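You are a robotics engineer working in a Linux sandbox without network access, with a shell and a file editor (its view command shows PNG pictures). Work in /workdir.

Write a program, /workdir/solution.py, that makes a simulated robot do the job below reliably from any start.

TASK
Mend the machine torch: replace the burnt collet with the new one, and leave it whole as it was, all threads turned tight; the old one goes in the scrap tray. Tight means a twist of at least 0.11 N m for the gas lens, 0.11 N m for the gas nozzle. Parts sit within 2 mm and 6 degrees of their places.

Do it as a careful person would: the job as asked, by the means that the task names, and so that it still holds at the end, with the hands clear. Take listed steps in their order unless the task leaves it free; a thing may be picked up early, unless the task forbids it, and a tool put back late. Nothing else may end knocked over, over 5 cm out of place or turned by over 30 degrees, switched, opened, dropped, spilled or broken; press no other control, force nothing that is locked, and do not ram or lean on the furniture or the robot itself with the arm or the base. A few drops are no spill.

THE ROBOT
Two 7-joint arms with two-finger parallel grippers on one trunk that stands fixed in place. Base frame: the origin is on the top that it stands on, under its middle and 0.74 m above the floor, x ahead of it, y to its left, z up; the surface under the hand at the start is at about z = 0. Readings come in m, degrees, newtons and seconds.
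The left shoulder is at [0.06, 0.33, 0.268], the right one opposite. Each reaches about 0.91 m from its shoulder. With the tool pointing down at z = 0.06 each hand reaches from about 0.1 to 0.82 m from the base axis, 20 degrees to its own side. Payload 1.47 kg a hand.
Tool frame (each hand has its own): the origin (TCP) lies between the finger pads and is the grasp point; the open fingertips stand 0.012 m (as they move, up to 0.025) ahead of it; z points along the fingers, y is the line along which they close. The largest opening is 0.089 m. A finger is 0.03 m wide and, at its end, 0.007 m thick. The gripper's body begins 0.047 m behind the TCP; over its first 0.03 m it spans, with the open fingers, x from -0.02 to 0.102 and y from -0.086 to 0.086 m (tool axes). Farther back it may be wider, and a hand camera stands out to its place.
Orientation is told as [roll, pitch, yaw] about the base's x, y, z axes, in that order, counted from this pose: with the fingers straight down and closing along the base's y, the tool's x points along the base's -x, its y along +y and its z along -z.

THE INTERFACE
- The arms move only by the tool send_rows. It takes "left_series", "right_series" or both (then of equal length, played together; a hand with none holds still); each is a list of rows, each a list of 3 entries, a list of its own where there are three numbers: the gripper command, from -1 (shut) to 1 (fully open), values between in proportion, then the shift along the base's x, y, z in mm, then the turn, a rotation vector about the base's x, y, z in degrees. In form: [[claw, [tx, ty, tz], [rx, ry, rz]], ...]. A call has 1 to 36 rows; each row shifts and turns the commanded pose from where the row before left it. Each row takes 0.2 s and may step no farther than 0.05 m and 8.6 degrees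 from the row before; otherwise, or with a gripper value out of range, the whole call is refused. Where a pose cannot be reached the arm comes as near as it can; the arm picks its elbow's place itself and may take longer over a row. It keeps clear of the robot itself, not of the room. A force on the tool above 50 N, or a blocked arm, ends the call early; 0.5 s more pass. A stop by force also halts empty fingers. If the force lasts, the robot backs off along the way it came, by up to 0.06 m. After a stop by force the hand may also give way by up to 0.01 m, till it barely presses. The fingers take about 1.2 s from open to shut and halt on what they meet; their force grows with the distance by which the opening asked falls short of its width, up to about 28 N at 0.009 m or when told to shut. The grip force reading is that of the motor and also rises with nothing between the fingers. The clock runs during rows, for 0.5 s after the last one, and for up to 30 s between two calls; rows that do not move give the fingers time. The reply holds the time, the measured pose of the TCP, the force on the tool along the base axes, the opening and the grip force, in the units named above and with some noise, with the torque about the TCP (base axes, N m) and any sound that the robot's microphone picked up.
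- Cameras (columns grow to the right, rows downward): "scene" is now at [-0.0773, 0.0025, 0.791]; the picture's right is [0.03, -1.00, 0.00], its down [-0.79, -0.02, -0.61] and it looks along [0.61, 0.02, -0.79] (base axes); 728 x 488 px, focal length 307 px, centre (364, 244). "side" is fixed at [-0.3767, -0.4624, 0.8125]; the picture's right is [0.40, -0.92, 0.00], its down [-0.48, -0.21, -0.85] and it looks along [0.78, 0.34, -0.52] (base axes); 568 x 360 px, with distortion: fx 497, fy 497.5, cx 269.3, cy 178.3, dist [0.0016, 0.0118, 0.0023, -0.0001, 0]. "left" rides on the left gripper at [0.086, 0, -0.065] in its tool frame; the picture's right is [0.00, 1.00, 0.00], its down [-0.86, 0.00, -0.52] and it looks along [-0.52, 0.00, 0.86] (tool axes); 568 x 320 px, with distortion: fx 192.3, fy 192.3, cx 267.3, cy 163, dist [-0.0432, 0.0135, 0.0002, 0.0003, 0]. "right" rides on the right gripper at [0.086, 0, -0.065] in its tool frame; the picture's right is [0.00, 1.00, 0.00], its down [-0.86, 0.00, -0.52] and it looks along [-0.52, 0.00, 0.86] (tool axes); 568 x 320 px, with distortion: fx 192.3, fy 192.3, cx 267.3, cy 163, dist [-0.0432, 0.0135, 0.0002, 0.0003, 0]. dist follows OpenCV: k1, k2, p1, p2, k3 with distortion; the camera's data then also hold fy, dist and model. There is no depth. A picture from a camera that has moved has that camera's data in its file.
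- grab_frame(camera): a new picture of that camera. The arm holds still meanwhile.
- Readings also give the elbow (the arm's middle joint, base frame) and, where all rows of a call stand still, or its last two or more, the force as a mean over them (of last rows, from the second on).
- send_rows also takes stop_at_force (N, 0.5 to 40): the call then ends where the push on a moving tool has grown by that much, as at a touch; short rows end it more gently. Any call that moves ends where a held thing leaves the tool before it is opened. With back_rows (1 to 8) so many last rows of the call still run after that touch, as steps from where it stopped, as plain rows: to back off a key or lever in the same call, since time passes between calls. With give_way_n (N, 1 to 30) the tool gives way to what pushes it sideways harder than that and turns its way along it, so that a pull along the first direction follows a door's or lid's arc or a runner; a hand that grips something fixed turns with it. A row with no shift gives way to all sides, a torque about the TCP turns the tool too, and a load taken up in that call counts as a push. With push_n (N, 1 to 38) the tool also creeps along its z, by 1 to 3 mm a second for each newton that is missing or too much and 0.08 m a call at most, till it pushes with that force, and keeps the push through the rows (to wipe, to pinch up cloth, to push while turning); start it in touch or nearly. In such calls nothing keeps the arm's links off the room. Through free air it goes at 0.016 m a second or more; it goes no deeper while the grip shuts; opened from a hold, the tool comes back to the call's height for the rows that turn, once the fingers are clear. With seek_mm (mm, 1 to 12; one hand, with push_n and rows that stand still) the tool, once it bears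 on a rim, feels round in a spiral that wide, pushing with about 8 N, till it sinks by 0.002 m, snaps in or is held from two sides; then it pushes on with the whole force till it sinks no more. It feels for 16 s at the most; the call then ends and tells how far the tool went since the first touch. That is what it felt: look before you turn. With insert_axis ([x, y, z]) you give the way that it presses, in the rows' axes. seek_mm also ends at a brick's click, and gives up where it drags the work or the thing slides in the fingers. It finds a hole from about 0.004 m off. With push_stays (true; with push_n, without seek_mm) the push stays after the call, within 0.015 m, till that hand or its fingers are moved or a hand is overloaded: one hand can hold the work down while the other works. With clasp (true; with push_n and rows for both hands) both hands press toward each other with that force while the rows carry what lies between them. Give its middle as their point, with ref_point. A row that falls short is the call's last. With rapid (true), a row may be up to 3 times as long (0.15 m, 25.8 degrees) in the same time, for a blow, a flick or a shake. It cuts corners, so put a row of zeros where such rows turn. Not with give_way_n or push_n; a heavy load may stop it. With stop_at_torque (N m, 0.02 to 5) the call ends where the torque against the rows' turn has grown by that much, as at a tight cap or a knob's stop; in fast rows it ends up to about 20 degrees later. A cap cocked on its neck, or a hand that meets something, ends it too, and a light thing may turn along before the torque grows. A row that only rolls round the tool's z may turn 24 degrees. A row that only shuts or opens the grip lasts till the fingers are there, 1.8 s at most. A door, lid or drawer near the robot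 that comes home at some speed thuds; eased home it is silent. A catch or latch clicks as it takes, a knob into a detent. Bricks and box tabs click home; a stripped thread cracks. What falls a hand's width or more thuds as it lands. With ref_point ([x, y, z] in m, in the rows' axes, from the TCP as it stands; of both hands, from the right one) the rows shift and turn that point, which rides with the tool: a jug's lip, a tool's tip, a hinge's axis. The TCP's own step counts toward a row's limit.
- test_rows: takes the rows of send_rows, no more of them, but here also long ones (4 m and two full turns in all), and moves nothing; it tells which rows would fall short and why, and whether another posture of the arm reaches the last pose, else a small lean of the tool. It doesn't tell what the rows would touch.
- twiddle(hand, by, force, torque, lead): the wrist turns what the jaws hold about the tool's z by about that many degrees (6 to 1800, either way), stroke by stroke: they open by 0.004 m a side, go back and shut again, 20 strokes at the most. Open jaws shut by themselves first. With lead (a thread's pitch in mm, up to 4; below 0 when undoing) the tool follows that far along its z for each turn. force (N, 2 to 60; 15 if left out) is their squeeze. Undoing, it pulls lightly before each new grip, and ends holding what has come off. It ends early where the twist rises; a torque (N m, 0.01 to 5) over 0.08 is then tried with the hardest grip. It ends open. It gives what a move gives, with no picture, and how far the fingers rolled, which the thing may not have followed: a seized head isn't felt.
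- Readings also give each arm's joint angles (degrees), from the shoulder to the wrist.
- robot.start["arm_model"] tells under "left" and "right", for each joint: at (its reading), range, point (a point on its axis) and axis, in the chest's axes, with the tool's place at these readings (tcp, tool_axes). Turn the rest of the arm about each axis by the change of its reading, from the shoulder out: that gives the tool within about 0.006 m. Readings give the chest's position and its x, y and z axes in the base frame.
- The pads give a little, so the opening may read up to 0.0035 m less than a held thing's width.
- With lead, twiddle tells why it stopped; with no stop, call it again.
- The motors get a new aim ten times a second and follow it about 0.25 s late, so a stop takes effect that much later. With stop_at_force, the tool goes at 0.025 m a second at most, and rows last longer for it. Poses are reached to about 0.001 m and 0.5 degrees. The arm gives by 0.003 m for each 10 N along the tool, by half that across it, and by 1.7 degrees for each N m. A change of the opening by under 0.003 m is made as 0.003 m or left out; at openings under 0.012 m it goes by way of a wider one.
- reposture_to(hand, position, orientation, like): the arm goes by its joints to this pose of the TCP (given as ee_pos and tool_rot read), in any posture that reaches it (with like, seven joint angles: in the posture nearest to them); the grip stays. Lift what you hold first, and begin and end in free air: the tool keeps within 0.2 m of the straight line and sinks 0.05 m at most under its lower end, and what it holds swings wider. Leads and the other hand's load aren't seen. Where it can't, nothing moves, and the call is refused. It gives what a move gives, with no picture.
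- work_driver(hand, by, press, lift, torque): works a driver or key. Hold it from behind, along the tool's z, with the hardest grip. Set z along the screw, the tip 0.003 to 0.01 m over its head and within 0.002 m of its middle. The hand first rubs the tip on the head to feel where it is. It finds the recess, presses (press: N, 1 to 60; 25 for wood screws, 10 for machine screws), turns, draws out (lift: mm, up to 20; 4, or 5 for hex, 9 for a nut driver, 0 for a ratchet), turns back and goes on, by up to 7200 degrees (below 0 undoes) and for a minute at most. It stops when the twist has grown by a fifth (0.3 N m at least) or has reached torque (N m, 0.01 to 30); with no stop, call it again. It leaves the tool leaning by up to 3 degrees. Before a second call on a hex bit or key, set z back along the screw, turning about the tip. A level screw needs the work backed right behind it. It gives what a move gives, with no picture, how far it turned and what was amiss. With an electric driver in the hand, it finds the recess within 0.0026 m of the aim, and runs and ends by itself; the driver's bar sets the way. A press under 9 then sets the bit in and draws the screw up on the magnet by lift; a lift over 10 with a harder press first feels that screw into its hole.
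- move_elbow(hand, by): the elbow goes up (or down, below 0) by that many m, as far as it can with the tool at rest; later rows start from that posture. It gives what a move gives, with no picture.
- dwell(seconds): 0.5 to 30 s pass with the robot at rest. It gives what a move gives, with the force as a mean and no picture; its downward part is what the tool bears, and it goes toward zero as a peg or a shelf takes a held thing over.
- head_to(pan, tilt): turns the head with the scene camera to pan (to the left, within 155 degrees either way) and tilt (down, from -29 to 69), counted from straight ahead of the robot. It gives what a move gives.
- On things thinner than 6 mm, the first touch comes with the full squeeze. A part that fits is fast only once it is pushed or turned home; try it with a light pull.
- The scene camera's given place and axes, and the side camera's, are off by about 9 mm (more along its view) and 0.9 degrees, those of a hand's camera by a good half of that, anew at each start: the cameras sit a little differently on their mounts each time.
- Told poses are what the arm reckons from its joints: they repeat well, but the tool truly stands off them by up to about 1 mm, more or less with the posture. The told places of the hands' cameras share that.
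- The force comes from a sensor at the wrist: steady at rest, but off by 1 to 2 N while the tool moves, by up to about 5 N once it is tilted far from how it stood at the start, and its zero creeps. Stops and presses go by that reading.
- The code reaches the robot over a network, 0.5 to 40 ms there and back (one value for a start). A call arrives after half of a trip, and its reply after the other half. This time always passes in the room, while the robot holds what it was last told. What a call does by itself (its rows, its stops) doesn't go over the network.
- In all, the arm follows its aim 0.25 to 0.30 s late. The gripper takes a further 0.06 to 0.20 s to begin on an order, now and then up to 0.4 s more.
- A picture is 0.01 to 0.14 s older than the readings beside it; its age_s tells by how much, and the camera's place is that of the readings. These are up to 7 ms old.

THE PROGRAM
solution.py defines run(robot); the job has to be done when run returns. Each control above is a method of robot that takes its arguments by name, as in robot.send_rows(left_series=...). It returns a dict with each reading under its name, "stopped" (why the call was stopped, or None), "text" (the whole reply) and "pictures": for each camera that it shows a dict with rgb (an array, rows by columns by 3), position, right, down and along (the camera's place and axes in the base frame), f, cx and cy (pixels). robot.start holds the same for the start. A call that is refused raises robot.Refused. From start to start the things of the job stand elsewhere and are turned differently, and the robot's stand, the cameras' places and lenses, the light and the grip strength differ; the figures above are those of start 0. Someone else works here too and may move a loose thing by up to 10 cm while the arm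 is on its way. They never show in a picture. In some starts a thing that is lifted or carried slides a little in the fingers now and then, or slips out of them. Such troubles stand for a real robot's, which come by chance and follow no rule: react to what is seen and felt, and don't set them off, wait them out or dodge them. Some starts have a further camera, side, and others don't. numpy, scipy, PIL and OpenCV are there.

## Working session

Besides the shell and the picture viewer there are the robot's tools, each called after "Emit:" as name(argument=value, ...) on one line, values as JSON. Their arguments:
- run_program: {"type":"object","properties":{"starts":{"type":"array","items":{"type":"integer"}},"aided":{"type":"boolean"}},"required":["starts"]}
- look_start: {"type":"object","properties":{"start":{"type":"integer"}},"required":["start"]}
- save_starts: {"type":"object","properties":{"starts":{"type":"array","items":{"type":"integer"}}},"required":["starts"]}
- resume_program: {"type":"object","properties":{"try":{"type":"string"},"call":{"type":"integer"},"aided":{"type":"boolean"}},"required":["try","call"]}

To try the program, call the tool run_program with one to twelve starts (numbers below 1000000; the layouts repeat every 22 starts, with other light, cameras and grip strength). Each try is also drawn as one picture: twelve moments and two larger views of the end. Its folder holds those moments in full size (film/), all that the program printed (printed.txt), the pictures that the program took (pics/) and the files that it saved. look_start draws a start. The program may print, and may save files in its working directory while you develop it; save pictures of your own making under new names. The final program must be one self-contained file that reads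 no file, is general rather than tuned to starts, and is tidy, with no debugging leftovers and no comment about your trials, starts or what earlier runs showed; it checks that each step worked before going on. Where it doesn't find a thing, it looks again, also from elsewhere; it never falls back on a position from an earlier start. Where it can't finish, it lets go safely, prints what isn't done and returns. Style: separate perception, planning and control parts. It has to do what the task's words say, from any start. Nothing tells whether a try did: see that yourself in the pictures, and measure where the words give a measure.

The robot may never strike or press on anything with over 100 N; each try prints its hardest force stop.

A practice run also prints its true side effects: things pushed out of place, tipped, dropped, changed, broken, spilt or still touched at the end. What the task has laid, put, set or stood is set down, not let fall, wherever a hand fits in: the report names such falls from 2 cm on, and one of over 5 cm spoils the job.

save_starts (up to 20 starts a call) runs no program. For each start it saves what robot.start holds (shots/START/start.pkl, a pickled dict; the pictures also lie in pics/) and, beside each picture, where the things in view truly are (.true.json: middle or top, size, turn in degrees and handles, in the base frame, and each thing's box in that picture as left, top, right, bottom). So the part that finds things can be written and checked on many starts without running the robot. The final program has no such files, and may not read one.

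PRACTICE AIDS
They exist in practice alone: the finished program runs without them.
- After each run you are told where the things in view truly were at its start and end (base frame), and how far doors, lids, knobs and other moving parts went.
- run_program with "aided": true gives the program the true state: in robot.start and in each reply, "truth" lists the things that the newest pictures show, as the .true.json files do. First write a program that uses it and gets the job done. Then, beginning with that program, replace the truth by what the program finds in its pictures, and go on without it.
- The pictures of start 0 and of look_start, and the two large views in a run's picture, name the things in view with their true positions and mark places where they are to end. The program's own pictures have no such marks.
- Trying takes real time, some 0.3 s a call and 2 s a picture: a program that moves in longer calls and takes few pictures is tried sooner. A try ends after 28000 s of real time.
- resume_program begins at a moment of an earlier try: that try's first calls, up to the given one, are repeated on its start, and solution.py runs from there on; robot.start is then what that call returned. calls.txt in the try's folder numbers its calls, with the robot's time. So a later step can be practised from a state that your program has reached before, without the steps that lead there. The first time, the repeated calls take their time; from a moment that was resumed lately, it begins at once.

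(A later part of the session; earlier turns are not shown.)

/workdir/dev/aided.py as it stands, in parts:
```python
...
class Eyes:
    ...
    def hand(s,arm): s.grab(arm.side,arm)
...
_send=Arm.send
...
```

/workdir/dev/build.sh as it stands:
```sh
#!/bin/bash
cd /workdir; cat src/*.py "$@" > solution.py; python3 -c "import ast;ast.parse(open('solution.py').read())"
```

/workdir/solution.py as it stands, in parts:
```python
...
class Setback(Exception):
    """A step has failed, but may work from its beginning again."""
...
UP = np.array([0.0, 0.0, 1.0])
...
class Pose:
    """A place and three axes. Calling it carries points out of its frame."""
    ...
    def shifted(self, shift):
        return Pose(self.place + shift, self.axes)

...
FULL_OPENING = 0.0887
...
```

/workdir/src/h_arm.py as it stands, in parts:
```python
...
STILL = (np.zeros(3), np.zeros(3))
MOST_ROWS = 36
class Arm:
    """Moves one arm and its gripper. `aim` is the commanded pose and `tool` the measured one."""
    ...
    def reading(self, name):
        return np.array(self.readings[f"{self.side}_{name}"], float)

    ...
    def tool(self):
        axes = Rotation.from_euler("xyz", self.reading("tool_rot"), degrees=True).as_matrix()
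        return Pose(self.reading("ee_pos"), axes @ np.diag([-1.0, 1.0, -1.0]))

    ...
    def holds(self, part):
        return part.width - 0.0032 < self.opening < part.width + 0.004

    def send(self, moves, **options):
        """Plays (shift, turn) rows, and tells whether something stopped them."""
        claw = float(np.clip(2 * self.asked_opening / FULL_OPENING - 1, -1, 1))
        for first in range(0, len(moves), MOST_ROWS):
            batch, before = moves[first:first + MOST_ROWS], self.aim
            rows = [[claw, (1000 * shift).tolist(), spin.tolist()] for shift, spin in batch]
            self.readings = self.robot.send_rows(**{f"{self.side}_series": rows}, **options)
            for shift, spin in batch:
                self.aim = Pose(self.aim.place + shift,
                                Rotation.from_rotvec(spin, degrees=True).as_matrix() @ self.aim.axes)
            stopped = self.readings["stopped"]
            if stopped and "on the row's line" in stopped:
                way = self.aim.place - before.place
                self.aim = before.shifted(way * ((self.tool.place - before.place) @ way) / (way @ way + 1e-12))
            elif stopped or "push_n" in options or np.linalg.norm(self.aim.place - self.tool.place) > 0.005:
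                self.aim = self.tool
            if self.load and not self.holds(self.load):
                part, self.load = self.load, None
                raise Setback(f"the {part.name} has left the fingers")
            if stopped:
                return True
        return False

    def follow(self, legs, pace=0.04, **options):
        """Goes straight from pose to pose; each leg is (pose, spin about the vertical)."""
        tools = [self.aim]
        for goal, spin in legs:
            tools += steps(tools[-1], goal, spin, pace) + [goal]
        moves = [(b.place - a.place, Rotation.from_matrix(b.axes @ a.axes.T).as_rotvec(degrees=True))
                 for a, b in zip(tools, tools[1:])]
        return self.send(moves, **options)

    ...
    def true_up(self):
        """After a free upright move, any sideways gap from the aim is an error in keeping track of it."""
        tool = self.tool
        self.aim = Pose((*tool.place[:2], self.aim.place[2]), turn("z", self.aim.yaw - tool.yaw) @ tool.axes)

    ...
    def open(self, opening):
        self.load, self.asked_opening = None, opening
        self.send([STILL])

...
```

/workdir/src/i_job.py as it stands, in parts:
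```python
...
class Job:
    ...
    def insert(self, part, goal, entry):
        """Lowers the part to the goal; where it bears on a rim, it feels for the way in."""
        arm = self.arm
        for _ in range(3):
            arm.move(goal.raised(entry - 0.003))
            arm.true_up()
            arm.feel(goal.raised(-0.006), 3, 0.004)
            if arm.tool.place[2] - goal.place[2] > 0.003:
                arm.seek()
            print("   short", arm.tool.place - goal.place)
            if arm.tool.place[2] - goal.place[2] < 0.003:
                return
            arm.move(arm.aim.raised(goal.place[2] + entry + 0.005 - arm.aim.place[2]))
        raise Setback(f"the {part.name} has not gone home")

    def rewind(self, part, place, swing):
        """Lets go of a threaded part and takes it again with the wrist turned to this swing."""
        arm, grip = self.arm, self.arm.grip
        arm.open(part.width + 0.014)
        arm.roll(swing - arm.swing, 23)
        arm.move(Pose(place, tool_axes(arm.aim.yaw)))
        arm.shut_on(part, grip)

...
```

```bash
cd /workdir; cat dev/lib.py; cat dev/e13.py; cat dev/e14.py
```

```text
import numpy as np, pickle
from scipy.spatial.transform import Rotation as Rot
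R0=np.diag([-1.,1,-1])
def rpy2R(r): return Rot.from_euler('xyz',r,degrees=True).as_matrix()@R0
def R2rpy(R): return Rot.from_matrix(R@R0.T).as_euler('xyz',degrees=True)
CAM_P=np.array([0.086,0,-0.065])
class Arm:
    def __init__(s,robot,hand,claw=None):
        s.r=robot; s.h=hand; s.last=robot.start; s.claw=min(1,s.last[hand+'_width']/0.0887*2-1) if claw is None else claw
        s.sync()
    def sync(s): s.cp=s.p; s.cR=s.R
    @property
    def p(s): return np.array(s.last[s.h+'_ee_pos'])
    @property
    def R(s): return rpy2R(s.last[s.h+'_tool_rot'])
    @property
    def F(s): return np.array(s.last[s.h+'_force'])
    @property
    def T(s): return np.array(s.last[s.h+'_wrist_torque'])
    def extra(s):
        return ' | '.join(l for l in s.last['text'].split('\n') if not l.startswith(('clock','left_','right_','chest','head','left joints','right joints')))
    def show(s,tag=''):
        l=s.last;h=s.h
        print(tag,'t',l['clock'],'p',l[h+'_ee_pos'],'r',l[h+'_tool_rot'],'F',l[h+'_force'],'T',l[h+'_wrist_torque'],'w',l[h+'_width'],'g',l[h+'_gripper_force'],s.extra())
    def rows(s,rows,**k):
        s.last=s.r.send_rows(**{s.h+'_series':rows},**k)
        for r in rows:
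            s.cp=s.cp+np.array(r[1])/1000; s.cR=Rot.from_rotvec(r[2],degrees=True).as_matrix()@s.cR
        if s.last['stopped'] or 'push_n' in k or 'give_way_n' in k: s.sync()
        return s.last
    def go(s,p=None,R=None,step=0.035,astep=8.0,settle=1,**k):
        p=s.cp if p is None else np.array(p,float); R=s.cR if R is None else R
        d=p-s.cp; rv=Rot.from_matrix(R@s.cR.T).as_rotvec(degrees=True)
        n=max(1,int(np.ceil(max(np.linalg.norm(d)/step,np.linalg.norm(rv)/astep))))
        rows=[[s.claw,list(d/n*1000),list(rv/n)]]*n+[[s.claw,[0,0,0],[0,0,0]]]*settle
        while rows:
            s.rows(rows[:36],**k); rows=rows[36:]
            if s.last['stopped']: break
        return s.last
    def by(s,x=0,y=0,z=0,yaw=0,**k): return s.go(s.cp+np.array([x,y,z])/1000,Rz(yaw)@s.cR,**k)
    def still(s,n=3,**k): return s.rows([[s.claw,[0,0,0],[0,0,0]]]*n,**k)
    def grip(s,w,n=1):
        s.claw=float(np.clip(w/0.0887*2-1,-1,1)); return s.rows([[s.claw,[0,0,0],[0,0,0]]]*n)
    def pic(s,name=None,cam=None):
        r=s.r.grab_frame(camera=cam or s.h); p=r['pictures'][cam or s.h]; s.truth=r.get('truth')
        if name: pickle.dump(r,open(name+'.pkl','wb'))
        return p
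    def tell(s,*names):
        for t in s.truth or []:
            if any(n in t['name'] for n in names) and 'centre' in t: print('    *',t['name'],t['centre'],t['size'],'yaw',t['yaw'],'tilt',t['tilt'],t['foot_top_z'])
    def twiddle(s,**k):
        s.last=s.r.twiddle(hand=s.h,**k); s.sync(); s.show('twiddle %s'%k)
def Rz(a): return Rot.from_euler('z',a,degrees=True).as_matrix()
def Ry(a): return Rot.from_euler('y',a,degrees=True).as_matrix()
def Rx(a): return Rot.from_euler('x',a,degrees=True).as_matrix()
def Y(a): return Rz(a)@R0
def look_pose(target,dist,yaw,pitch):
    R=Rz(yaw)@Ry(pitch)@R0
    al=R@np.array([-0.516,0,0.857])
    cam=np.array(target)-al*dist
    return cam-R@CAM_P,R

def run(robot):
    j=Job(robot); a=j.arms[1]
    Arm.send=_send
    def show(tag,ref):
        l=a.readings; print(tag,np.round(1000*(a.tool.place-ref.place),1),np.round(Rotation.from_matrix(a.tool.axes@ref.axes.T).as_rotvec(degrees=True),2),l['right_joint angles'])
    for P in ((0.225,-0.1,0.2),(0.45,0.1,0.16)):
        g=Pose(P,tool_axes(heading(np.array(P)-a.planner.shoulder)))
        if P[0]>0.3:
            j.arms[0].travel(j.arms[0].planner.rest_pose())
        a.travel(g.raised(0.06)); a.move(g); show('arrived',g)
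        a.send([STILL]*5); show('still',g)
        for ax,st in ((0,0.0004),(1,0.0004),(2,0.0004),(5,0.25)):
            c=0
            for sgn in [1]*4+[-1]*8+[1]*4:
                v=np.zeros(6); v[ax]=sgn*st; c+=sgn*st
                a.send([(v[:3],v[3:])]); show('ax%d cmd %5.2f'%(ax,c*(1000 if ax<3 else 1)),g)

def run(robot):
    j=Job(robot); a=j.arms[1]; a.asked_opening=0; e=j.eyes
    a.load=NEW_COLLET; a.grip=Pose((0,0,0.0445),np.diag([1.,-1,-1]))
    yaw=a.tool.yaw
    def G(dx,dy,z): return Pose((0.225+dx/1000,-0.1+dy/1000,z),tool_axes(yaw))
    def tell():
        r=robot.grab_frame(camera='right')
        for t in r['truth']:
            if t['name']=='new collet': print('   *',t['centre'],t['tilt'],t['foot_top_z'],'tcp',a.tool.place)
    a.move(G(0,0,0.170)); a.true_up(); a.move(G(0,0,0.158)); a.true_up(); tell()
    for dx,dy in ((0,0),(-0.6,0),(-1.2,0),(-0.6,0.6),(-0.6,1.2),(0,0.6),(0.6,0.6),(-1.2,0.6),(-1.8,0.6)):
        print('offset',dx,dy)
        a.move(G(dx,dy,0.158)); a.feel(G(dx,dy,0.126),3,0.003); z=a.tool.place[2]; a.move(G(dx,dy,0.158))
    tell()
    for dx,dy in ((1.5,0.5),(-0.5,-1.5),(-3,1.5),(1,3)):
        print('seek offset',dx,dy)
        a.move(G(dx,dy,0.158)); a.feel(G(dx,dy,0.126),2,0.003); a.send([STILL]*2,push_n=6,seek_mm=4); tell(); a.move(a.aim.raised(0.158-a.aim.place[2])); tell()
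```

```bash
cd /workdir; cat > dev/e15.py <<'E'

def run(robot):
    j=Job(robot); a=j.arms[1]
    Arm.send=_send
    def raw(rows,**k): a.readings=robot.send_rows(right_series=rows,**k)
    def show(tag,ref):
        l=a.readings; print(tag,np.round(1000*(a.tool.place-ref.place),1),np.round(Rotation.from_matrix(a.tool.axes@ref.axes.T).as_rotvec(degrees=True),2),l['clock'])
    g=a.tool
    for d in (0.04,0.06,0.14,0.16,0.26):
        g=a.tool; raw([[1,[d,0,d],[0,0,d]]]*36); show('36 x %.2f = %.2f'%(d,36*d),g)
    g=a.tool
    raw([[1,[0,0,0],[0,0,20]]]*5); show('roll',g)
    for k in range(4):
        raw([[1,[0,0,0],[0,0,-22]]]*10+[[1,[0,0,0],[0,0,0]]]); show('back',g)
        raw([[1,[0,0,0.0611],[0,0,220/15]]]*15+[[1,[0,0,0],[0,0,0]]]); show('fwd',g)
    raw([[1,[0,0,0],[0,0,-20]]]*5); show('roll',g)
    print(a.readings['text'])
E
dev/build.sh dev/aided.py dev/e15.py
```

```text
(no output)
```

Emit:
run_program(starts=[0])

```text
start 0: the program ran to its end; ended at 68 s after 15 calls; force stops 0; side effects: none; picture: runs/019_start0/film.png
truly, at the start (base frame, m): insulator ring middle [0.6, -0.075, 0.088], turned 0.0 degrees; new collet middle [0.429, -0.155, 0.016], turned -41.0 degrees; wire guide middle [0.634, -0.075, 0.12], turned 0.0 degrees; gas nozzle middle [0.6, -0.075, 0.118], turned 0.0 degrees; scrap top [0.39, 0.05, 0.004], turned 0.0 degrees; slotted block middle [0.4, -0.225, 0.014], turned 9.0 degrees; scrap tray middle [0.39, 0.05, 0.013], turned 0.0 degrees; leaflet middle [0.598, 0.224, 0.133], turned 1.0 degrees; spares holder middle [0.41, -0.07, 0.015], turned 0.0 degrees
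truly, at the end (base frame, m): insulator ring middle [0.6, -0.075, 0.088], turned 0.0 degrees; new collet middle [0.429, -0.155, 0.016], turned -41.0 degrees; wire guide middle [0.634, -0.075, 0.12], turned 0.0 degrees; gas nozzle middle [0.6, -0.075, 0.118], turned 0.0 degrees; scrap top [0.39, 0.05, 0.004], turned 0.0 degrees; slotted block middle [0.4, -0.225, 0.014], turned 9.0 degrees; scrap tray middle [0.39, 0.05, 0.013], turned 0.0 degrees; leaflet middle [0.598, 0.224, 0.133], turned 1.0 degrees; spares holder middle [0.41, -0.07, 0.015], turned 0.0 degrees
36 x 0.04 = 1.44 [ 0.  -0.1 -0.1] [ 0.  -0.   1.5] 7.8
36 x 0.06 = 2.16 [4.1 0.1 3.6] [-0.  0.  2.] 15.6
36 x 0.14 = 5.04 [3.1 0.2 3.9] [ 0.11 -0.09  5.1 ] 23.3
36 x 0.16 = 5.76 [7.2 0.1 7. ] [-0.  -0.   5.5] 31.1
36 x 0.26 = 9.36 [10.8 -0.4 10.5] [ 0.03 -0.09  9.6 ] 38.9
roll [-0.4  0.3  0.1] [ 0.06 -0.22 38.5 ] 40.1
back [-0.1 -0.5  0. ] [ -0.02  -0.35 178.5 ] 42.9
fwd [-0.2 -0.3  1.9] [-0.42  0.16 37.4 ] 46.7
back [-0.1 -0.3  1.7] [  0.03  -0.49 177.2 ] 49.4
fwd [0.3 0.5 3.7] [-0.21  0.08 37.3 ] 53.2
back [0.2 0.1 2.9] [ -0.03  -0.34 177.2 ] 56.0
fwd [ 0.1 -0.4  4.3] [-0.28  0.16 37.4 ] 59.7
back [ 0.3 -0.2  4.4] [  0.03  -0.49 177.5 ] 62.5
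fwd [-0.1 -0.4  6.2] [-0.06  0.22 37.3 ] 66.3
roll [ 0.3 -0.4  5.9] [ -0.05   0.43 -62.6 ] 68.0
clock: 68.0
left_ee_pos: [0.3765, 0.1096, 0.425]
left_tool_rot: [-0.1, 0.1, 0.2]
left_force: [0.0, 0.0, -0.1]
left_wrist_torque: [-0.01, 0.0, 0.0]
left_width: 0.0887
left_gripper_force: 0.1
left_joint angles: [38.2, -15.0, -2.8, 99.9, -0.6, 95.0, -144.3]
left_elbow: [0.042, 0.3471, 0.5651]
right_ee_pos: [0.4592, -0.3302, 0.3875]
right_tool_rot: [0.0, 0.3, -38.9]
right_force: [0.3, -0.2, -0.2]
right_wrist_torque: [0.04, 0.06, 0.0]
right_width: 0.0887
right_gripper_force: 0.1
right_joint angles: [132.9, -84.3, -33.4, 96.3, -70.6, 144.5, -78.7]
right_elbow: [0.277, -0.521, 0.3412]
right joints allow a turn about the tool's z of: [300.0, -100.0]
chest position: [0.0, -0.0, 0.268]
chest axes: [[1.0, 0.0, 0.0], [0.0, 1.0, 0.0], [0.0, 0.0, 1.0]]
head pan, tilt: [1.8, 52.3]
```

```bash
cd /workdir; for s in 226 231 234 235; do echo == $s; grep -E "locate gas|held gas|twists|locate wire" runs/018_start$s/printed.txt | cut -c1-150 | (head -4; echo ...; tail -14); done; sed -e 's/ j \[[^]]*\]//' runs/018_start231/printed.txt | grep -A75 "screw_on/rewind/open" | sed -n 18,100p | cut -c1-210
```

```text
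== 226
   v008 locate wire guide ([0.684, -0.025, 0.12], 0.0, 0, [0.085, 0.155])
   v012 locate wire guide ([0.637, -0.148, 0.035], 15.0, 0, [0.0, 0.07])
   v013 locate gas nozzle ([0.65, -0.025, 0.118], 0.0, 0, [0.091, 0.145])
   v014 held gas nozzle off(mm,tool) [1.  0.6 2.5] tilt 0 yaw 130.0 z [0.102, 0.156]
...
== 231
   v008 locate wire guide ([0.634, -0.025, 0.12], 0.0, 0, [0.085, 0.155])
   v012 locate wire guide ([0.588, -0.149, 0.035], 15.0, 0, [0.0, 0.07])
   v013 locate gas nozzle ([0.6, -0.025, 0.118], 0.0, 0, [0.091, 0.145])
   v014 held gas nozzle off(mm,tool) [-0.1  0.3  3.3] tilt 0 yaw 129.0 z [0.101, 0.155]
...
== 234
   v008 locate wire guide ([0.225, -0.134, 0.12], -90.0, 0, [0.085, 0.155])
   v012 locate wire guide ([0.354, -0.09, 0.035], -135.0, 0, [0.0, 0.07])
   v013 locate gas nozzle ([0.225, -0.1, 0.118], -90.0, 0, [0.091, 0.145])
   v014 held gas nozzle off(mm,tool) [ 2. -0.  3.] tilt 0 yaw 34.0 z [0.101, 0.155]
...
== 235
   v008 locate wire guide ([0.566, 0.075, 0.12], 180.0, 0, [0.085, 0.155])
   v012 locate wire guide ([0.614, 0.191, 0.035], 165.0, 0, [0.0, 0.07])
   v013 locate gas nozzle ([0.6, 0.075, 0.118], 180.0, 0, [0.091, 0.145])
   v014 held gas nozzle off(mm,tool) [ 2.3 -0.1  2.7] tilt 0 yaw -47.0 z [0.101, 0.156]
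...
      r rewind/move/follow 2 t 362.2 p [0.6001, -0.025, 0.1345] r [0.0, 0.5, -40.3] F [0.5, 0.3, 0.1] Tz 0.0 w 0.0364 
      r screw_on/rewind/shut_on 1 t 363.6 p [0.6001, -0.0249, 0.1345] r [0.1, 0.5, -40.3] F [1.2, 1.0, -0.2] Tz -0.01 w 0.022 
      r put/screw_on/roll 20 t 369.8 p [0.6007, -0.0259, 0.1335] r [-0.1, 0.5, 99.6] F [3.5, 1.6, 0.1] Tz 0.02 w 0.022 
      r screw_on/rewind/open 1 t 370.9 p [0.5997, -0.025, 0.1338] r [-0.2, 0.5, 99.6] F [1.0, 0.1, -0.1] Tz 0.0 w 0.036 
      r screw_on/rewind/roll 11 t 373.7 p [0.5997, -0.025, 0.1339] r [0.1, 0.3, -40.4] F [0.3, 0.4, -0.3] Tz 0.01 w 0.036 
      r rewind/move/follow 2 t 374.7 p [0.5998, -0.025, 0.1339] r [0.1, 0.3, -40.5] F [0.1, 0.2, -0.1] Tz 0.01 w 0.036 
      r screw_on/rewind/shut_on 1 t 376.1 p [0.6, -0.0248, 0.1339] r [0.2, 0.3, -40.5] F [1.7, 1.0, -0.3] Tz 0.02 w 0.0224 
      r put/screw_on/roll 20 t 380.1 p [0.6008, -0.0256, 0.1332] r [-0.1, 0.6, 132.6] F [0.4, 1.1, -0.2] Tz -0.11 w 0.0224 stopped in row 18 (right hand): the torque grew by the amount asked; the commanded pose
      r screw_on/tighten/roll 3 t 381.3 p [0.6008, -0.0256, 0.1331] r [-0.2, 0.6, 129.0] F [0.5, 0.2, 0.2] Tz 0.13 w 0.0224 
      r screw_on/tighten/twist 1 t 382.1 p [0.6008, -0.0256, 0.1331] r [-0.2, 0.6, 128.9] F [0.2, 0.3, 0.0] Tz 0.07 w 0.0224 
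      r screw_on/tighten/twist 1 t 382.8 p [0.6008, -0.0256, 0.1332] r [-0.2, 0.6, 128.9] F [0.1, 0.3, -0.1] Tz 0.05 w 0.0224 
      r screw_on/tighten/twist 1 t 383.6 p [0.6008, -0.0256, 0.1332] r [-0.3, 0.6, 128.8] F [0.1, -0.1, -0.2] Tz 0.04 w 0.0224 
      r screw_on/tighten/roll 3 t 384.8 p [0.6007, -0.0257, 0.1331] r [-0.3, 0.6, 125.1] F [0.5, 0.1, 0.1] Tz 0.15 w 0.0224 
      r screw_on/tighten/twist 1 t 385.6 p [0.6007, -0.0257, 0.1331] r [-0.3, 0.6, 125.1] F [0.5, 0.1, 0.0] Tz 0.14 w 0.0224 
      r screw_on/tighten/twist 1 t 386.3 p [0.6007, -0.0257, 0.1331] r [-0.4, 0.6, 125.0] F [0.6, 0.1, 0.0] Tz 0.09 w 0.0224 
      r screw_on/tighten/twist 1 t 387.1 p [0.6007, -0.0257, 0.1331] r [-0.4, 0.6, 125.0] F [0.5, 0.4, 0.1] Tz 0.08 w 0.0224 
      r screw_on/tighten/roll 3 t 388.3 p [0.6006, -0.0256, 0.1331] r [-0.3, 0.7, 121.1] F [0.5, 0.1, 0.2] Tz 0.12 w 0.022 
      r screw_on/tighten/twist 1 t 389.1 p [0.6006, -0.0256, 0.1331] r [-0.4, 0.7, 121.1] F [0.2, 0.4, -0.1] Tz 0.1 w 0.022 
      r screw_on/tighten/twist 1 t 389.8 p [0.6006, -0.0256, 0.1331] r [-0.4, 0.7, 121.0] F [0.6, 0.2, 0.3] Tz 0.09 w 0.022 
      r screw_on/tighten/twist 1 t 390.6 p [0.6006, -0.0256, 0.1331] r [-0.4, 0.7, 121.0] F [0.3, 0.3, 0.0] Tz 0.08 w 0.022 
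      r screw_on/tighten/roll 3 t 391.8 p [0.6008, -0.0258, 0.1331] r [-0.1, 0.4, 117.0] F [0.1, -0.3, 0.5] Tz 0.11 w 0.022 
      r screw_on/tighten/twist 1 t 392.6 p [0.6008, -0.0258, 0.1331] r [-0.1, 0.4, 117.0] F [-0.1, -0.2, 0.5] Tz 0.09 w 0.022 
      r screw_on/tighten/twist 1 t 393.3 p [0.6008, -0.0258, 0.1331] r [-0.1, 0.4, 117.0] F [-0.1, -0.1, 0.3] Tz 0.08 w 0.022 
      r screw_on/tighten/twist 1 t 394.1 p [0.6008, -0.0258, 0.1331] r [-0.1, 0.4, 117.0] F [-0.1, -0.4, 0.3] Tz 0.08 w 0.022 
      r screw_on/tighten/roll 3 t 395.3 p [0.6008, -0.0259, 0.1331] r [-0.1, 0.4, 113.0] F [0.4, -0.1, 0.3] Tz 0.19 w 0.0216 
      r screw_on/tighten/twist 1 t 396.1 p [0.6008, -0.0259, 0.1331] r [-0.1, 0.4, 113.0] F [0.4, -0.2, 0.3] Tz 0.13 w 0.0216 
      r screw_on/tighten/twist 1 t 396.9 p [0.6008, -0.0259, 0.1331] r [-0.1, 0.4, 113.0] F [0.2, -0.4, 0.4] Tz 0.11 w 0.0216 
      r screw_on/tighten/twist 1 t 397.6 p [0.6008, -0.0259, 0.1331] r [-0.1, 0.4, 112.9] F [0.5, -0.3, 0.2] Tz 0.09 w 0.0216 
      r screw_on/tighten/roll 3 t 398.8 p [0.6007, -0.0259, 0.1331] r [-0.1, 0.4, 109.0] F [0.6, -0.1, 0.5] Tz 0.02 w 0.0216 
      r screw_on/tighten/twist 1 t 399.6 p [0.6007, -0.0259, 0.1331] r [-0.1, 0.4, 109.0] F [0.2, 0.0, 0.1] Tz 0.0 w 0.0216 
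      r screw_on/tighten/twist 1 t 400.4 p [0.6007, -0.0259, 0.1331] r [-0.1, 0.4, 109.0] F [0.5, 0.2, 0.5] Tz 0.0 w 0.0216 
      r screw_on/tighten/twist 1 t 401.1 p [0.6007, -0.0259, 0.1331] r [-0.1, 0.4, 109.0] F [0.4, 0.2, 0.5] Tz -0.01 w 0.0216 
      r screw_on/tighten/roll 3 t 402.3 p [0.6007, -0.0259, 0.1331] r [-0.1, 0.5, 105.2] F [0.5, -0.2, 0.5] Tz 0.23 w 0.0216 
      r screw_on/tighten/twist 1 t 403.1 p [0.6007, -0.0259, 0.1331] r [-0.1, 0.5, 105.1] F [0.5, -0.3, 0.4] Tz 0.23 w 0.0216 
      r screw_on/tighten/twist 1 t 403.9 p [0.6007, -0.0259, 0.1331] r [-0.1, 0.5, 105.1] F [0.7, 0.0, 0.2] Tz 0.18 w 0.0216 
      r screw_on/tighten/twist 1 t 404.6 p [0.6007, -0.0259, 0.1331] r [-0.1, 0.5, 105.1] F [0.5, 0.1, 0.5] Tz 0.13 w 0.0216 
twists [ 0.05  0.1   0.09  0.08  0.11 -0.    0.18]
      r screw_on/rewind/open 1 t 405.8 p [0.6007, -0.0259, 0.133] r [-0.1, 0.5, 105.1] F [0.4, 0.1, 0.4] Tz 0.0 w 0.036 
      r screw_on/rewind/roll 11 t 408.6 p [0.6006, -0.0254, 0.133] r [0.1, 0.6, -41.1] F [0.6, 0.2, 0.1] Tz 0.02 w 0.036 
      r rewind/move/follow 2 t 409.6 p [0.6007, -0.0249, 0.1292] r [0.1, -0.2, -40.7] F [0.7, 0.3, 0.3] Tz 0.01 w 0.036 
      r screw_on/rewind/shut_on 1 t 410.9 p [0.6006, -0.025, 0.1292] r [0.0, -0.2, -40.7] F [0.0, -0.4, 0.7] Tz -0.01 w 0.022 
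      r put/screw_on/roll 20 t 411.8 p [0.6007, -0.0252, 0.1292] r [0.1, -0.1, -45.1] F [0.3, 0.4, 0.8] Tz -0.09 w 0.0216 stopped in row 2 (right hand): the torque grew by the amount asked; the commanded pose i
      r screw_on/tighten/roll 3 t 413.0 p [0.6005, -0.0249, 0.1292] r [0.1, -0.1, -48.0] F [0.3, 0.5, 0.6] Tz 0.38 w 0.0216 
      r screw_on/tighten/twist 1 t 413.8 p [0.6005, -0.0249, 0.1292] r [0.1, -0.1, -48.1] F [0.4, 1.2, 0.2] Tz 0.34 w 0.0216 
      r screw_on/tighten/twist 1 t 414.5 p [0.6005, -0.0249, 0.1292] r [0.1, -0.1, -48.1] F [-0.1, 1.1, 0.3] Tz 0.32 w 0.0216 
      r screw_on/tighten/twist 1 t 415.3 p [0.6005, -0.0249, 0.1292] r [0.2, -0.1, -48.1] F [0.0, 1.2, 0.4] Tz 0.27 w 0.0216 
      r screw_on/tighten/roll 3 t 416.5 p [0.601, -0.0258, 0.1292] r [0.0, -0.1, -52.6] F [0.5, -0.4, 0.1] Tz 0.26 w 0.022 
      r screw_on/tighten/twist 1 t 417.2 p [0.601, -0.0258, 0.1292] r [0.0, -0.1, -52.6] F [1.0, -0.6, 0.2] Tz 0.28 w 0.022 
      r screw_on/tighten/twist 1 t 418.0 p [0.601, -0.0258, 0.1293] r [-0.1, -0.1, -52.7] F [1.5, -0.6, 0.2] Tz 0.2 w 0.022 
      r screw_on/tighten/twist 1 t 418.8 p [0.601, -0.0258, 0.1293] r [-0.1, -0.1, -52.8] F [1.6, -0.6, 0.1] Tz 0.17 w 0.022 
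      r screw_on/tighten/roll 3 t 420.0 p [0.6006, -0.0253, 0.1292] r [-0.1, 0.0, -56.3] F [0.7, 0.2, -0.1] Tz 0.22 w 0.0224 
      r screw_on/tighten/twist 1 t 420.8 p [0.6006, -0.0253, 0.1292] r [-0.1, 0.0, -56.3] F [0.4, 0.9, 0.1] Tz 0.23 w 0.0224 
      r screw_on/tighten/twist 1 t 421.5 p [0.6006, -0.0253, 0.1292] r [-0.1, 0.0, -56.4] F [0.2, 1.2, 0.1] Tz 0.22 w 0.0224 
      r screw_on/tighten/twist 1 t 422.3 p [0.6007, -0.0253, 0.1292] r [-0.2, 0.0, -56.4] F [0.5, 1.5, 0.2] Tz 0.17 w 0.0224 
      r screw_on/tighten/roll 3 t 423.5 p [0.6009, -0.0259, 0.1292] r [0.0, -0.2, -60.7] F [0.6, 0.0, 0.1] Tz 0.17 w 0.0224 
      r screw_on/tighten/twist 1 t 424.2 p [0.6009, -0.0259, 0.1292] r [0.0, -0.2, -60.7] F [0.9, -0.9, 0.1] Tz 0.14 w 0.0224 
      r screw_on/tighten/twist 1 t 425.0 p [0.6009, -0.0259, 0.1293] r [0.0, -0.2, -60.7] F [0.8, -1.3, 0.2] Tz 0.13 w 0.0224 
      r screw_on/tighten/twist 1 t 425.8 p [0.6009, -0.0259, 0.1293] r [0.0, -0.2, -60.8] F [1.3, -1.3, 0.2] Tz 0.09 w 0.0224 
      r screw_on/tighten/roll 3 t 427.0 p [0.6005, -0.025, 0.1289] r [0.0, -0.2, -64.7] F [0.9, 0.6, 0.2] Tz 0.16 w 0.0224 
      r screw_on/tighten/twist 1 t 427.7 p [0.6005, -0.025, 0.129] r [0.0, -0.2, -64.7] F [0.5, 0.7, 0.2] Tz 0.15 w 0.0224 
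      r screw_on/tighten/twist 1 t 428.5 p [0.6005, -0.0251, 0.129] r [0.0, -0.2, -64.7] F [0.3, 1.1, 0.2] Tz 0.13 w 0.0224 
      r screw_on/tighten/twist 1 t 429.3 p [0.6005, -0.0251, 0.129] r [0.1, -0.2, -64.8] F [-0.1, 1.4, 0.3] Tz 0.11 w 0.0224 
      r screw_on/tighten/roll 3 t 430.5 p [0.6011, -0.0258, 0.1291] r [0.0, -0.2, -68.5] F [0.5, -0.3, 0.4] Tz 0.11 w 0.022 
      r screw_on/tighten/twist 1 t 431.2 p [0.601, -0.0258, 0.1292] r [0.0, -0.2, -68.5] F [0.4, -0.7, 0.5] Tz 0.11 w 0.022 
      r screw_on/tighten/twist 1 t 432.0 p [0.601, -0.0258, 0.1292] r [0.1, -0.2, -68.6] F [0.1, -0.8, 0.5] Tz 0.1 w 0.022 
      r screw_on/tighten/twist 1 t 432.8 p [0.601, -0.0258, 0.1292] r [0.1, -0.2, -68.6] F [-0.1, -1.1, 0.3] Tz 0.06 w 0.022 
      r screw_on/tighten/roll 3 t 434.0 p [0.6008, -0.0254, 0.1292] r [0.1, -0.2, -72.8] F [0.7, 0.5, 0.3] Tz 0.06 w 0.022 
      r screw_on/tighten/twist 1 t 434.8 p [0.6008, -0.0254, 0.1292] r [0.1, -0.1, -72.9] F [0.9, 0.7, 0.6] Tz 0.05 w 0.022 
      r screw_on/tighten/twist 1 t 435.5 p [0.6008, -0.0254, 0.1292] r [0.1, -0.1, -72.9] F [0.8, 0.9, 0.5] Tz 0.03 w 0.022 
      r screw_on/tighten/twist 1 t 436.3 p [0.6008, -0.0254, 0.1292] r [0.1, -0.1, -72.9] F [0.8, 0.6, 0.2] Tz 0.03 w 0.022 
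twists [0.31 0.22 0.21 0.12 0.13 0.09 0.04]
      r screw_on/rewind/open 1 t 437.5 p [0.6008, -0.0254, 0.1291] r [0.1, -0.1, -72.9] F [0.9, 0.5, 0.2] Tz 0.0 w 0.036 
      r screw_on/rewind/roll 3 t 438.7 p [0.6011, -0.0254, 0.129] r [0.2, -0.2, -40.7] F [0.6, 0.0, 0.1] Tz 0.01 w 0.036 
      r rewind/move/follow 2 t 439.6 p [0.6012, -0.0253, 0.1291] r [0.2, -0.2, -40.8] F [0.6, 0.1, 0.1] Tz 0.01 w 0.036 
      r screw_on/rewind/shut_on 1 t 441.0 p [0.6011, -0.0254, 0.1292] r [-0.2, 0.2, -40.8] F [0.5, -0.3, 0.1] Tz 0.0 w 0.022 
      r put/screw_on/roll 20 t 441.9 p [0.6003, -0.0249, 0.1289] r [0.0, 0.2, -45.2] F [-1.1, 0.3, 0.6] Tz -0.11 w 0.0216 stopped in row 2 (right hand): the torque grew by the amount asked; the commanded pose i
      r screw_on/tighten/roll 3 t 443.1 p [0.6006, -0.0252, 0.1289] r [0.0, 0.3, -48.1] F [-1.9, 1.7, 0.4] Tz 0.41 w 0.0216 
      r screw_on/tighten/twist 1 t 443.9 p [0.6006, -0.0252, 0.1289] r [0.0, 0.3, -48.2] F [-1.5, 1.9, 0.5] Tz 0.37 w 0.0216 
      r screw_on/tighten/twist 1 t 444.6 p [0.6006, -0.0252, 0.1289] r [0.0, 0.3, -48.3] F [-1.8, 1.7, 0.7] Tz 0.33 w 0.0216 
      r screw_on/tighten/twist 1 t 445.4 p [0.6006, -0.0252, 0.1289] r [0.0, 0.3, -48.3] F [-1.9, 1.7, 0.3] Tz 0.31 w 0.022 
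      r screw_on/tighten/roll 3 t 446.6 p [0.6009, -0.0258, 0.129] r [0.0, 0.3, -52.4] F [-0.3, -0.2, 1.0] Tz 0.27 w 0.022 
      r screw_on/tighten/twist 1 t 447.4 p [0.6009, -0.0258, 0.129] r [0.0, 0.3, -52.5] F [0.0, -0.4, 0.4] Tz 0.24 w 0.022 
      r screw_on/tighten/twist 1 t 448.1 p [0.6009, -0.0258, 0.129] r [0.1, 0.3, -52.5] F [-0.1, -1.0, 0.5] Tz 0.18 w 0.022 
```

```bash
cd /workdir; for s in 018_start226 018_start231 018_start234 018_start235 015_start1; do echo == $s; grep -E "locate gas|held gas|twists" runs/$s/printed.txt | cut -c1-120; done; cat runs/018_start231/pics/000_scene.json | head -50; ls runs/018_start231/ | grep -v pkl; ls runs/018_start231/pics | head; ls runs/018_start231/film
```

```text
== 018_start226
   v013 locate gas nozzle ([0.65, -0.025, 0.118], 0.0, 0, [0.091, 0.145])
   v014 held gas nozzle off(mm,tool) [1.  0.6 2.5] tilt 0 yaw 130.0 z [0.102, 0.156]
   v015 held gas nozzle off(mm,tool) [ 1.2 -0.1  2.3] tilt 0 yaw 24.0 z [0.019, 0.073]
   v016 held gas nozzle off(mm,tool) [-0.2  0.   0.5] tilt 0 yaw 24.0 z [0.021, 0.075]
   v017 held gas nozzle off(mm,tool) [-0.4 -0.4  0.5] tilt 0 yaw 24.0 z [0.0, 0.054]
   v018 locate gas nozzle ([0.55, -0.144, 0.027], 24.0, 0, [0.0, 0.054])
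   v019 locate gas lens ([0.65, -0.025, 0.112], 0.0, 0, [0.099, 0.125])
   v020 held gas lens off(mm,tool) [1.  0.3 3.1] tilt 0 yaw 113.0 z [0.109, 0.135]
   v021 held gas lens off(mm,tool) [0.5 0.2 3.5] tilt 0 yaw 81.0 z [0.019, 0.046]
   v022 held gas lens off(mm,tool) [ 0.2  0.4 -0.2] tilt 0 yaw 81.0 z [0.023, 0.049]
   v023 held gas lens off(mm,tool) [ 0.1  0.2 -0.3] tilt 0 yaw 81.0 z [0.0, 0.026]
   v024 locate gas lens ([0.551, -0.084, 0.013], 81.0, 0, [0.0, 0.026])
   v045 locate gas lens ([0.551, -0.084, 0.013], 81.0, 0, [0.0, 0.026])
   v046 held gas lens off(mm,tool) [-0. -0.  0.] tilt 0 yaw 81.0 z [0.0, 0.026]
   v047 held gas lens off(mm,tool) [ 0.4 -0.5 -0.4] tilt 0 yaw 1.0 z [0.164, 0.19]
twists [-0.01  0.    0.06  0.01  0.12  0.14  0.17]
   v048 held gas lens off(mm,tool) [ 0.3 -0.3  3. ] tilt 0 yaw 0.0 z [0.099, 0.125]
   v049 locate gas lens ([0.65, -0.025, 0.112], 0.0, 0, [0.099, 0.125])
   v050 locate gas nozzle ([0.55, -0.144, 0.027], 24.0, 0, [0.0, 0.054])
   v051 held gas nozzle off(mm,tool) [0.5 0.1 0.1] tilt 0 yaw 24.0 z [0.0, 0.054]
   v052 held gas nozzle off(mm,tool) [-0.5 -0.1  0.4] tilt 0 yaw 15.0 z [0.164, 0.218]
twists [0.15 0.22 0.29 0.37]
   v053 held gas nozzle off(mm,tool) [-0.5  0.1  3.3] tilt 0 yaw -2.0 z [0.091, 0.145]
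   v054 locate gas nozzle ([0.65, -0.025, 0.118], -2.0, 0, [0.091, 0.145])
== 018_start231
   v013 locate gas nozzle ([0.6, -0.025, 0.118], 0.0, 0, [0.091, 0.145])
   v014 held gas nozzle off(mm,tool) [-0.1  0.3  3.3] tilt 0 yaw 129.0 z [0.101, 0.155]
   v015 held gas nozzle off(mm,tool) [-0.8 -0.1  3.2] tilt 0 yaw 35.0 z [0.018, 0.072]
   v016 held gas nozzle off(mm,tool) [-0.1 -0.5 -0.3] tilt 0 yaw 35.0 z [0.022, 0.076]
   v017 held gas nozzle off(mm,tool) [-0.2 -0.6 -0. ] tilt 0 yaw 35.0 z [0.0, 0.054]
   v018 locate gas nozzle ([0.54, 0.095, 0.027], 35.0, 0, [0.0, 0.054])
   v019 locate gas lens ([0.6, -0.025, 0.112], 0.0, 0, [0.099, 0.125])
   v020 held gas lens off(mm,tool) [1.4 0.1 3. ] tilt 0 yaw 114.0 z [0.11, 0.136]
   v021 held gas lens off(mm,tool) [ 0.4 -0.1  3.8] tilt 0 yaw 5.0 z [0.019, 0.046]
   v022 held gas lens off(mm,tool) [ 0.4 -0.1 -0.3] tilt 0 yaw 5.0 z [0.023, 0.049]
   v023 held gas lens off(mm,tool) [ 0.7 -0.6 -0.2] tilt 0 yaw 5.0 z [0.0, 0.026]
   v024 locate gas lens ([0.501, -0.144, 0.013], 5.0, 0, [0.0, 0.026])
   v045 locate gas lens ([0.501, -0.144, 0.013], 5.0, 0, [0.0, 0.026])
   v046 held gas lens off(mm,tool) [-0.1  0.3  0.2] tilt 0 yaw 5.0 z [0.0, 0.026]
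   v047 held gas lens off(mm,tool) [-0.8 -0.3  0.3] tilt 0 yaw 0.0 z [0.163, 0.19]
twists [ 0.05  0.1   0.09  0.08  0.11 -0.    0.18]
twists [0.31 0.22 0.21 0.12 0.13 0.09 0.04]
twists [0.34 0.21 0.11 0.13 0.06 0.06 0.04]
twists [0.33 0.25 0.23]
   v048 held gas lens off(mm,tool) [ 1.8 -0.3  0.2] tilt 0 yaw -1.0 z [0.099, 0.125]
   v049 locate gas lens ([0.6, -0.025, 0.112], -1.0, 0, [0.099, 0.125])
   v050 locate gas nozzle ([0.54, 0.095, 0.027], 35.0, 0, [0.0, 0.054])
   v051 held gas nozzle off(mm,tool) [ 0.  -0.6 -0. ] tilt 0 yaw 35.0 z [0.0, 0.054]
   v052 held gas nozzle off(mm,tool) [ 0.3 -0.4  0. ] tilt 0 yaw 15.0 z [0.164, 0.218]
twists [0.09 0.16 0.15 0.38 0.33]
   v053 held gas nozzle off(mm,tool) [-0.6  0.6  3.7] tilt 0 yaw -2.0 z [0.091, 0.145]
   v054 locate gas nozzle ([0.6, -0.025, 0.118], -2.0, 0, [0.091, 0.145])
== 018_start234
   v013 locate gas nozzle ([0.225, -0.1, 0.118], -90.0, 0, [0.091, 0.145])
   v014 held gas nozzle off(mm,tool) [ 2. -0.  3.] tilt 0 yaw 34.0 z [0.101, 0.155]
   v015 held gas nozzle off(mm,tool) [2.5 0.8 2.5] tilt 0 yaw -40.0 z [0.02, 0.074]
   v016 held gas nozzle off(mm,tool) [-0.7  0.3  0.5] tilt 0 yaw -40.0 z [0.022, 0.076]
   v017 held gas nozzle off(mm,tool) [-0.9  0.7  0.5] tilt 0 yaw -40.0 z [0.0, 0.054]
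   v018 locate gas nozzle ([0.365, -0.019, 0.027], -40.0, 0, [0.0, 0.054])
   v019 locate gas lens ([0.225, -0.1, 0.112], -90.0, 0, [0.099, 0.125])
   v020 held gas lens off(mm,tool) [2.1 0.3 2.8] tilt 0 yaw 18.0 z [0.109, 0.136]
   v021 held gas lens off(mm,tool) [2.7 0.4 2.2] tilt 1 yaw -176.0 z [0.02, 0.046]
   v022 held gas lens off(mm,tool) [-0.1  0.1  0.1] tilt 1 yaw 170.0 z [0.022, 0.048]
   v023 held gas lens off(mm,tool) [ 0.  -0.1  0.4] tilt 0 yaw 170.0 z [0.0, 0.026]
   v024 locate gas lens ([0.364, -0.218, 0.013], 170.0, 0, [0.0, 0.026])
   v046 locate gas lens ([0.364, -0.218, 0.013], 170.0, 0, [0.0, 0.026])
   v047 held gas lens off(mm,tool) [ 0.1  0.2 -0.1] tilt 0 yaw 170.0 z [0.0, 0.026]
   v048 held gas lens off(mm,tool) [ 0.   0.5 -0.5] tilt 0 yaw -150.0 z [0.165, 0.191]
twists [-0.01 -0.02  0.09  0.11  0.14  0.13  0.28]
   v049 held gas lens off(mm,tool) [ 0.5 -0.4  3.9] tilt 0 yaw -150.0 z [0.099, 0.125]
   v050 locate gas lens ([0.225, -0.1, 0.112], -150.0, 0, [0.099, 0.125])
   v051 locate gas nozzle ([0.365, -0.019, 0.027], -40.0, 0, [0.0, 0.054])
   v052 held gas nozzle off(mm,tool) [0.1 0.4 0.1] tilt 0 yaw -40.0 z [0.0, 0.054]
   v053 held gas nozzle off(mm,tool) [1.  1.  0.1] tilt 0 yaw -75.0 z [0.164, 0.218]
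twists [0.08 0.02 0.34 0.29]
   v054 held gas nozzle off(mm,tool) [-1.  -0.5  2.8] tilt 0 yaw -92.0 z [0.091, 0.145]
   v055 locate gas nozzle ([0.225, -0.1, 0.118], -92.0, 0, [0.091, 0.145])
== 018_start235
   v013 locate gas nozzle ([0.6, 0.075, 0.118], 180.0, 0, [0.091, 0.145])
   v014 held gas nozzle off(mm,tool) [ 2.3 -0.1  2.7] tilt 0 yaw -47.0 z [0.101, 0.156]
   v015 held gas nozzle off(mm,tool) [ 2.2 -0.5  2. ] tilt 0 yaw -161.0 z [0.02, 0.074]
   v016 held gas nozzle off(mm,tool) [ 0.3 -0.2  0.1] tilt 0 yaw -161.0 z [0.022, 0.076]
   v017 held gas nozzle off(mm,tool) [0.2 0.2 0.3] tilt 0 yaw -161.0 z [0.0, 0.054]
   v018 locate gas nozzle ([0.582, -0.046, 0.027], -161.0, 0, [0.0, 0.054])
   v019 locate gas lens ([0.6, 0.075, 0.112], 180.0, 0, [0.099, 0.125])
   v020 held gas lens off(mm,tool) [ 3.3 -0.2  2.6] tilt 0 yaw -61.0 z [0.11, 0.136]
   v021 held gas lens off(mm,tool) [2.9 0.  2.7] tilt 0 yaw -86.0 z [0.019, 0.045]
   v022 held gas lens off(mm,tool) [ 0.7 -0.1 -0.2] tilt 0 yaw -86.0 z [0.022, 0.048]
   v023 held gas lens off(mm,tool) [ 0.5 -0.3  0.1] tilt 0 yaw -86.0 z [0.0, 0.026]
   v024 locate gas lens ([0.502, 0.195, 0.013], -86.0, 0, [0.0, 0.026])
   v050 locate gas lens ([0.502, 0.195, 0.013], -86.0, 0, [0.0, 0.026])
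   v051 held gas lens off(mm,tool) [-0.2  0.4 -0. ] tilt 0 yaw -86.0 z [0.0, 0.026]
   v052 held gas lens off(mm,tool) [-0.6 -0.1 -0.3] tilt 0 yaw -164.0 z [0.165, 0.191]
twists [0.08 0.09 0.14 0.14 0.15 0.25 0.18]
   v053 held gas lens off(mm,tool) [1.5 0.4 3.5] tilt 0 yaw -166.0 z [0.099, 0.125]
   v054 locate gas lens ([0.6, 0.075, 0.112], -165.0, 0, [0.099, 0.125])
   v055 locate gas nozzle ([0.582, -0.046, 0.027], -161.0, 0, [0.0, 0.054])
   v056 held gas nozzle off(mm,tool) [-0.5 -0.4  0.2] tilt 0 yaw -161.0 z [0.0, 0.054]
   v057 held gas nozzle off(mm,tool) [0.1 0.3 0.3] tilt 0 yaw -150.0 z [0.163, 0.217]
twists [ 0.24  0.26  0.15  0.16  0.08  0.05 -0.01]
twists [0.24 0.19 0.18 0.07 0.13 0.07 0.19]
   v058 held gas nozzle off(mm,tool) [-3.9 -0.4 -0.1] tilt 0 yaw -169.0 z [0.091, 0.145]
   v059 locate gas nozzle ([0.6, 0.075, 0.118], -169.0, 0, [0.091, 0.145])
== 015_start1
   v013 locate gas nozzle ([0.65, -0.075, 0.118], 0.0, 0, [0.091, 0.145])
   v014 held gas nozzle off(mm,tool) [-0.  -0.7  0.5] tilt 0 yaw 125.0 z [0.101, 0.156]
   v015 held gas nozzle off(mm,tool) [0.2 0.7 0.6] tilt 0 yaw 23.0 z [0.018, 0.073]
   v016 held gas nozzle off(mm,tool) [-0.1  0.9 -0.1] tilt 0 yaw 22.0 z [0.0, 0.054]
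   v017 locate gas nozzle ([0.551, -0.195, 0.027], 22.0, 0, [0.0, 0.054])
   v018 locate gas lens ([0.65, -0.075, 0.112], 0.0, 0, [0.099, 0.125])
   v019 held gas lens off(mm,tool) [-1.9 -0.4  0.1] tilt 0 yaw 125.0 z [0.11, 0.136]
   v020 held gas lens off(mm,tool) [-0.7 -0.   0.6] tilt 1 yaw -9.0 z [0.019, 0.045]
   v021 held gas lens off(mm,tool) [-0.4  0.3  0.5] tilt 0 yaw -9.0 z [0.0, 0.026]
   v022 locate gas lens ([0.61, 0.025, 0.013], -9.0, 0, [0.0, 0.026])
   v043 locate gas lens ([0.61, 0.025, 0.013], -9.0, 0, [0.0, 0.026])
   v044 held gas lens off(mm,tool) [-1.7  0.2  0.3] tilt 0 yaw -10.0 z [0.0, 0.026]
   v045 held gas lens off(mm,tool) [-1.   0.4  0.5] tilt 1 yaw -46.0 z [0.164, 0.191]
twists [0.12 0.13 0.11 0.34 0.16 0.2  0.12]
   v046 held gas lens off(mm,tool) [1.1 0.2 0.2] tilt 0 yaw -48.0 z [0.099, 0.125]
   v047 locate gas lens ([0.65, -0.075, 0.112], -48.0, 0, [0.099, 0.125])
   v048 locate gas nozzle ([0.551, -0.195, 0.027], 22.0, 0, [0.0, 0.054])
   v049 held gas nozzle off(mm,tool) [-0.5  0.7  0.2] tilt 0 yaw 22.0 z [0.0, 0.054]
   v050 held gas nozzle off(mm,tool) [0.4 0.5 0.6] tilt 0 yaw 15.0 z [0.163, 0.217]
twists [0.18 0.25 0.29]
   v051 held gas nozzle off(mm,tool) [0.2 0.  0. ] tilt 0 yaw -3.0 z [0.091, 0.145]
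   v052 locate gas nozzle ([0.65, -0.075, 0.118], -3.0, 0, [0.091, 0.145])
{"position": [-0.0857, 0.0341, 0.7899], "right": [0.4169, -0.9089, 0.0], "down": [-0.7265, -0.3332, -0.601], "along": [0.5462, 0.2506, -0.7993], "f": 327.4, "cx": 364.0, "cy": 244.0, "age_s": 0.123}calls.txt
film
film.png
pics
printed.txt
solution.py
000_left.json
000_left.png
000_right.json
000_right.png
000_scene.json
000_scene.png
000_side.json
000_side.png
007_scene.json
007_scene.png
00_0s.png
01_15s.png
02_51s.png
03_74s.png
04_115s.png
05_144s.png
06_204s.png
07_253s.png
08_351s.png
09_434s.png
10_565s.png
11_614s.png
```

```bash
cd /workdir; python3 - <<'E'
import re
p='src/h_arm.py'; s=open(p).read()
old=s[s.index("    def send(self, moves"):s.index("    def follow(")]
new='''    def send(self, moves, **options):
        """Plays (shift, turn) rows, and tells whether something stopped them."""
        claw = float(np.clip(2 * self.asked_opening / FULL_OPENING - 1, -1, 1))
        # The robot takes shifts in tenths of a millimetre, so each row makes up for the one before.
        totals = np.round(np.cumsum([np.zeros(3)] + [shift for shift, _ in moves], axis=0), 4)
        moves = list(zip(np.diff(totals, axis=0), (spin for _, spin in moves)))
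        for first in range(0, len(moves), MOST_ROWS):
            batch, before = moves[first:first + MOST_ROWS], self.aim
            rows = [[claw, np.round(1000 * shift, 1).tolist(), spin.tolist()] for shift, spin in batch]
            self.readings = self.robot.send_rows(**{f"{self.side}_series": rows}, **options)
            for shift, spin in batch:
                self.aim = Pose(self.aim.place + shift,
                                Rotation.from_rotvec(spin, degrees=True).as_matrix() @ self.aim.axes)
            stopped = self.readings["stopped"]
            if stopped and "on the row's line" in stopped:
                way = self.aim.place - before.place
                self.aim = before.shifted(way * ((self.tool.place - before.place) @ way) / (way @ way + 1e-12))
            elif stopped or "push_n" in options or np.linalg.norm(self.aim.place - self.tool.place) > 0.005:
                self.aim = self.tool
            if self.load and not self.holds(self.load):
                part, self.load = self.load, None
                raise Setback(f"the {part.name} has left the fingers")
            if stopped:
                return True
        return False

'''
s=s.replace(old,new); open(p,'w').write(s)
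p='src/i_job.py'; s=open(p).read()
s=s.replace("            arm.true_up()\n","")
open(p,'w').write(s)
p='dev/aided.py'; s=open(p).read()
s=s.replace("'p',l[h+'_ee_pos'],","'p',l[h+'_ee_pos'],'e',np.round(1000*(self.tool.place-self.aim.place),1),")
open(p,'w').write(s)
E
cat > dev/hook_break.py <<'E'

def profile(arm,tag,n=14,step=1.5):
    out=[]
    for k in range(n):
        _send(arm,[(np.zeros(3),step*UP),STILL]); out.append(arm.reading('wrist_torque')[2])
    print('PROFILE',tag,np.round(out,2))
_unscrew=Job.unscrew
def unscrew(self,part,grasp):
    profile(self.arm,'orig '+part.name); _unscrew(self,part,grasp)
Job.unscrew=unscrew
_screw_on=Job.screw_on
def screw_on(self,part,goal):
    _screw_on(self,part,goal); self.eyes.hand(self.arm)
    self.rewind(part,goal.place,0); profile(self.arm,'new '+part.name); self.eyes.hand(self.arm)
    out=[]
    for k in range(22):
        _send(self.arm,[(np.zeros(3),-1.5*UP),STILL]); out.append(self.arm.reading('wrist_torque')[2])
    print('PROFILE','again',part.name,np.round(out,2))
Job.screw_on=screw_on
E
dev/build.sh dev/aided.py dev/hook_break.py; cat >> solution.py <<'E'
_run=run
def run(robot):
    _run(robot); print('\n'*2100)
E
```

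```text
(no output)
```

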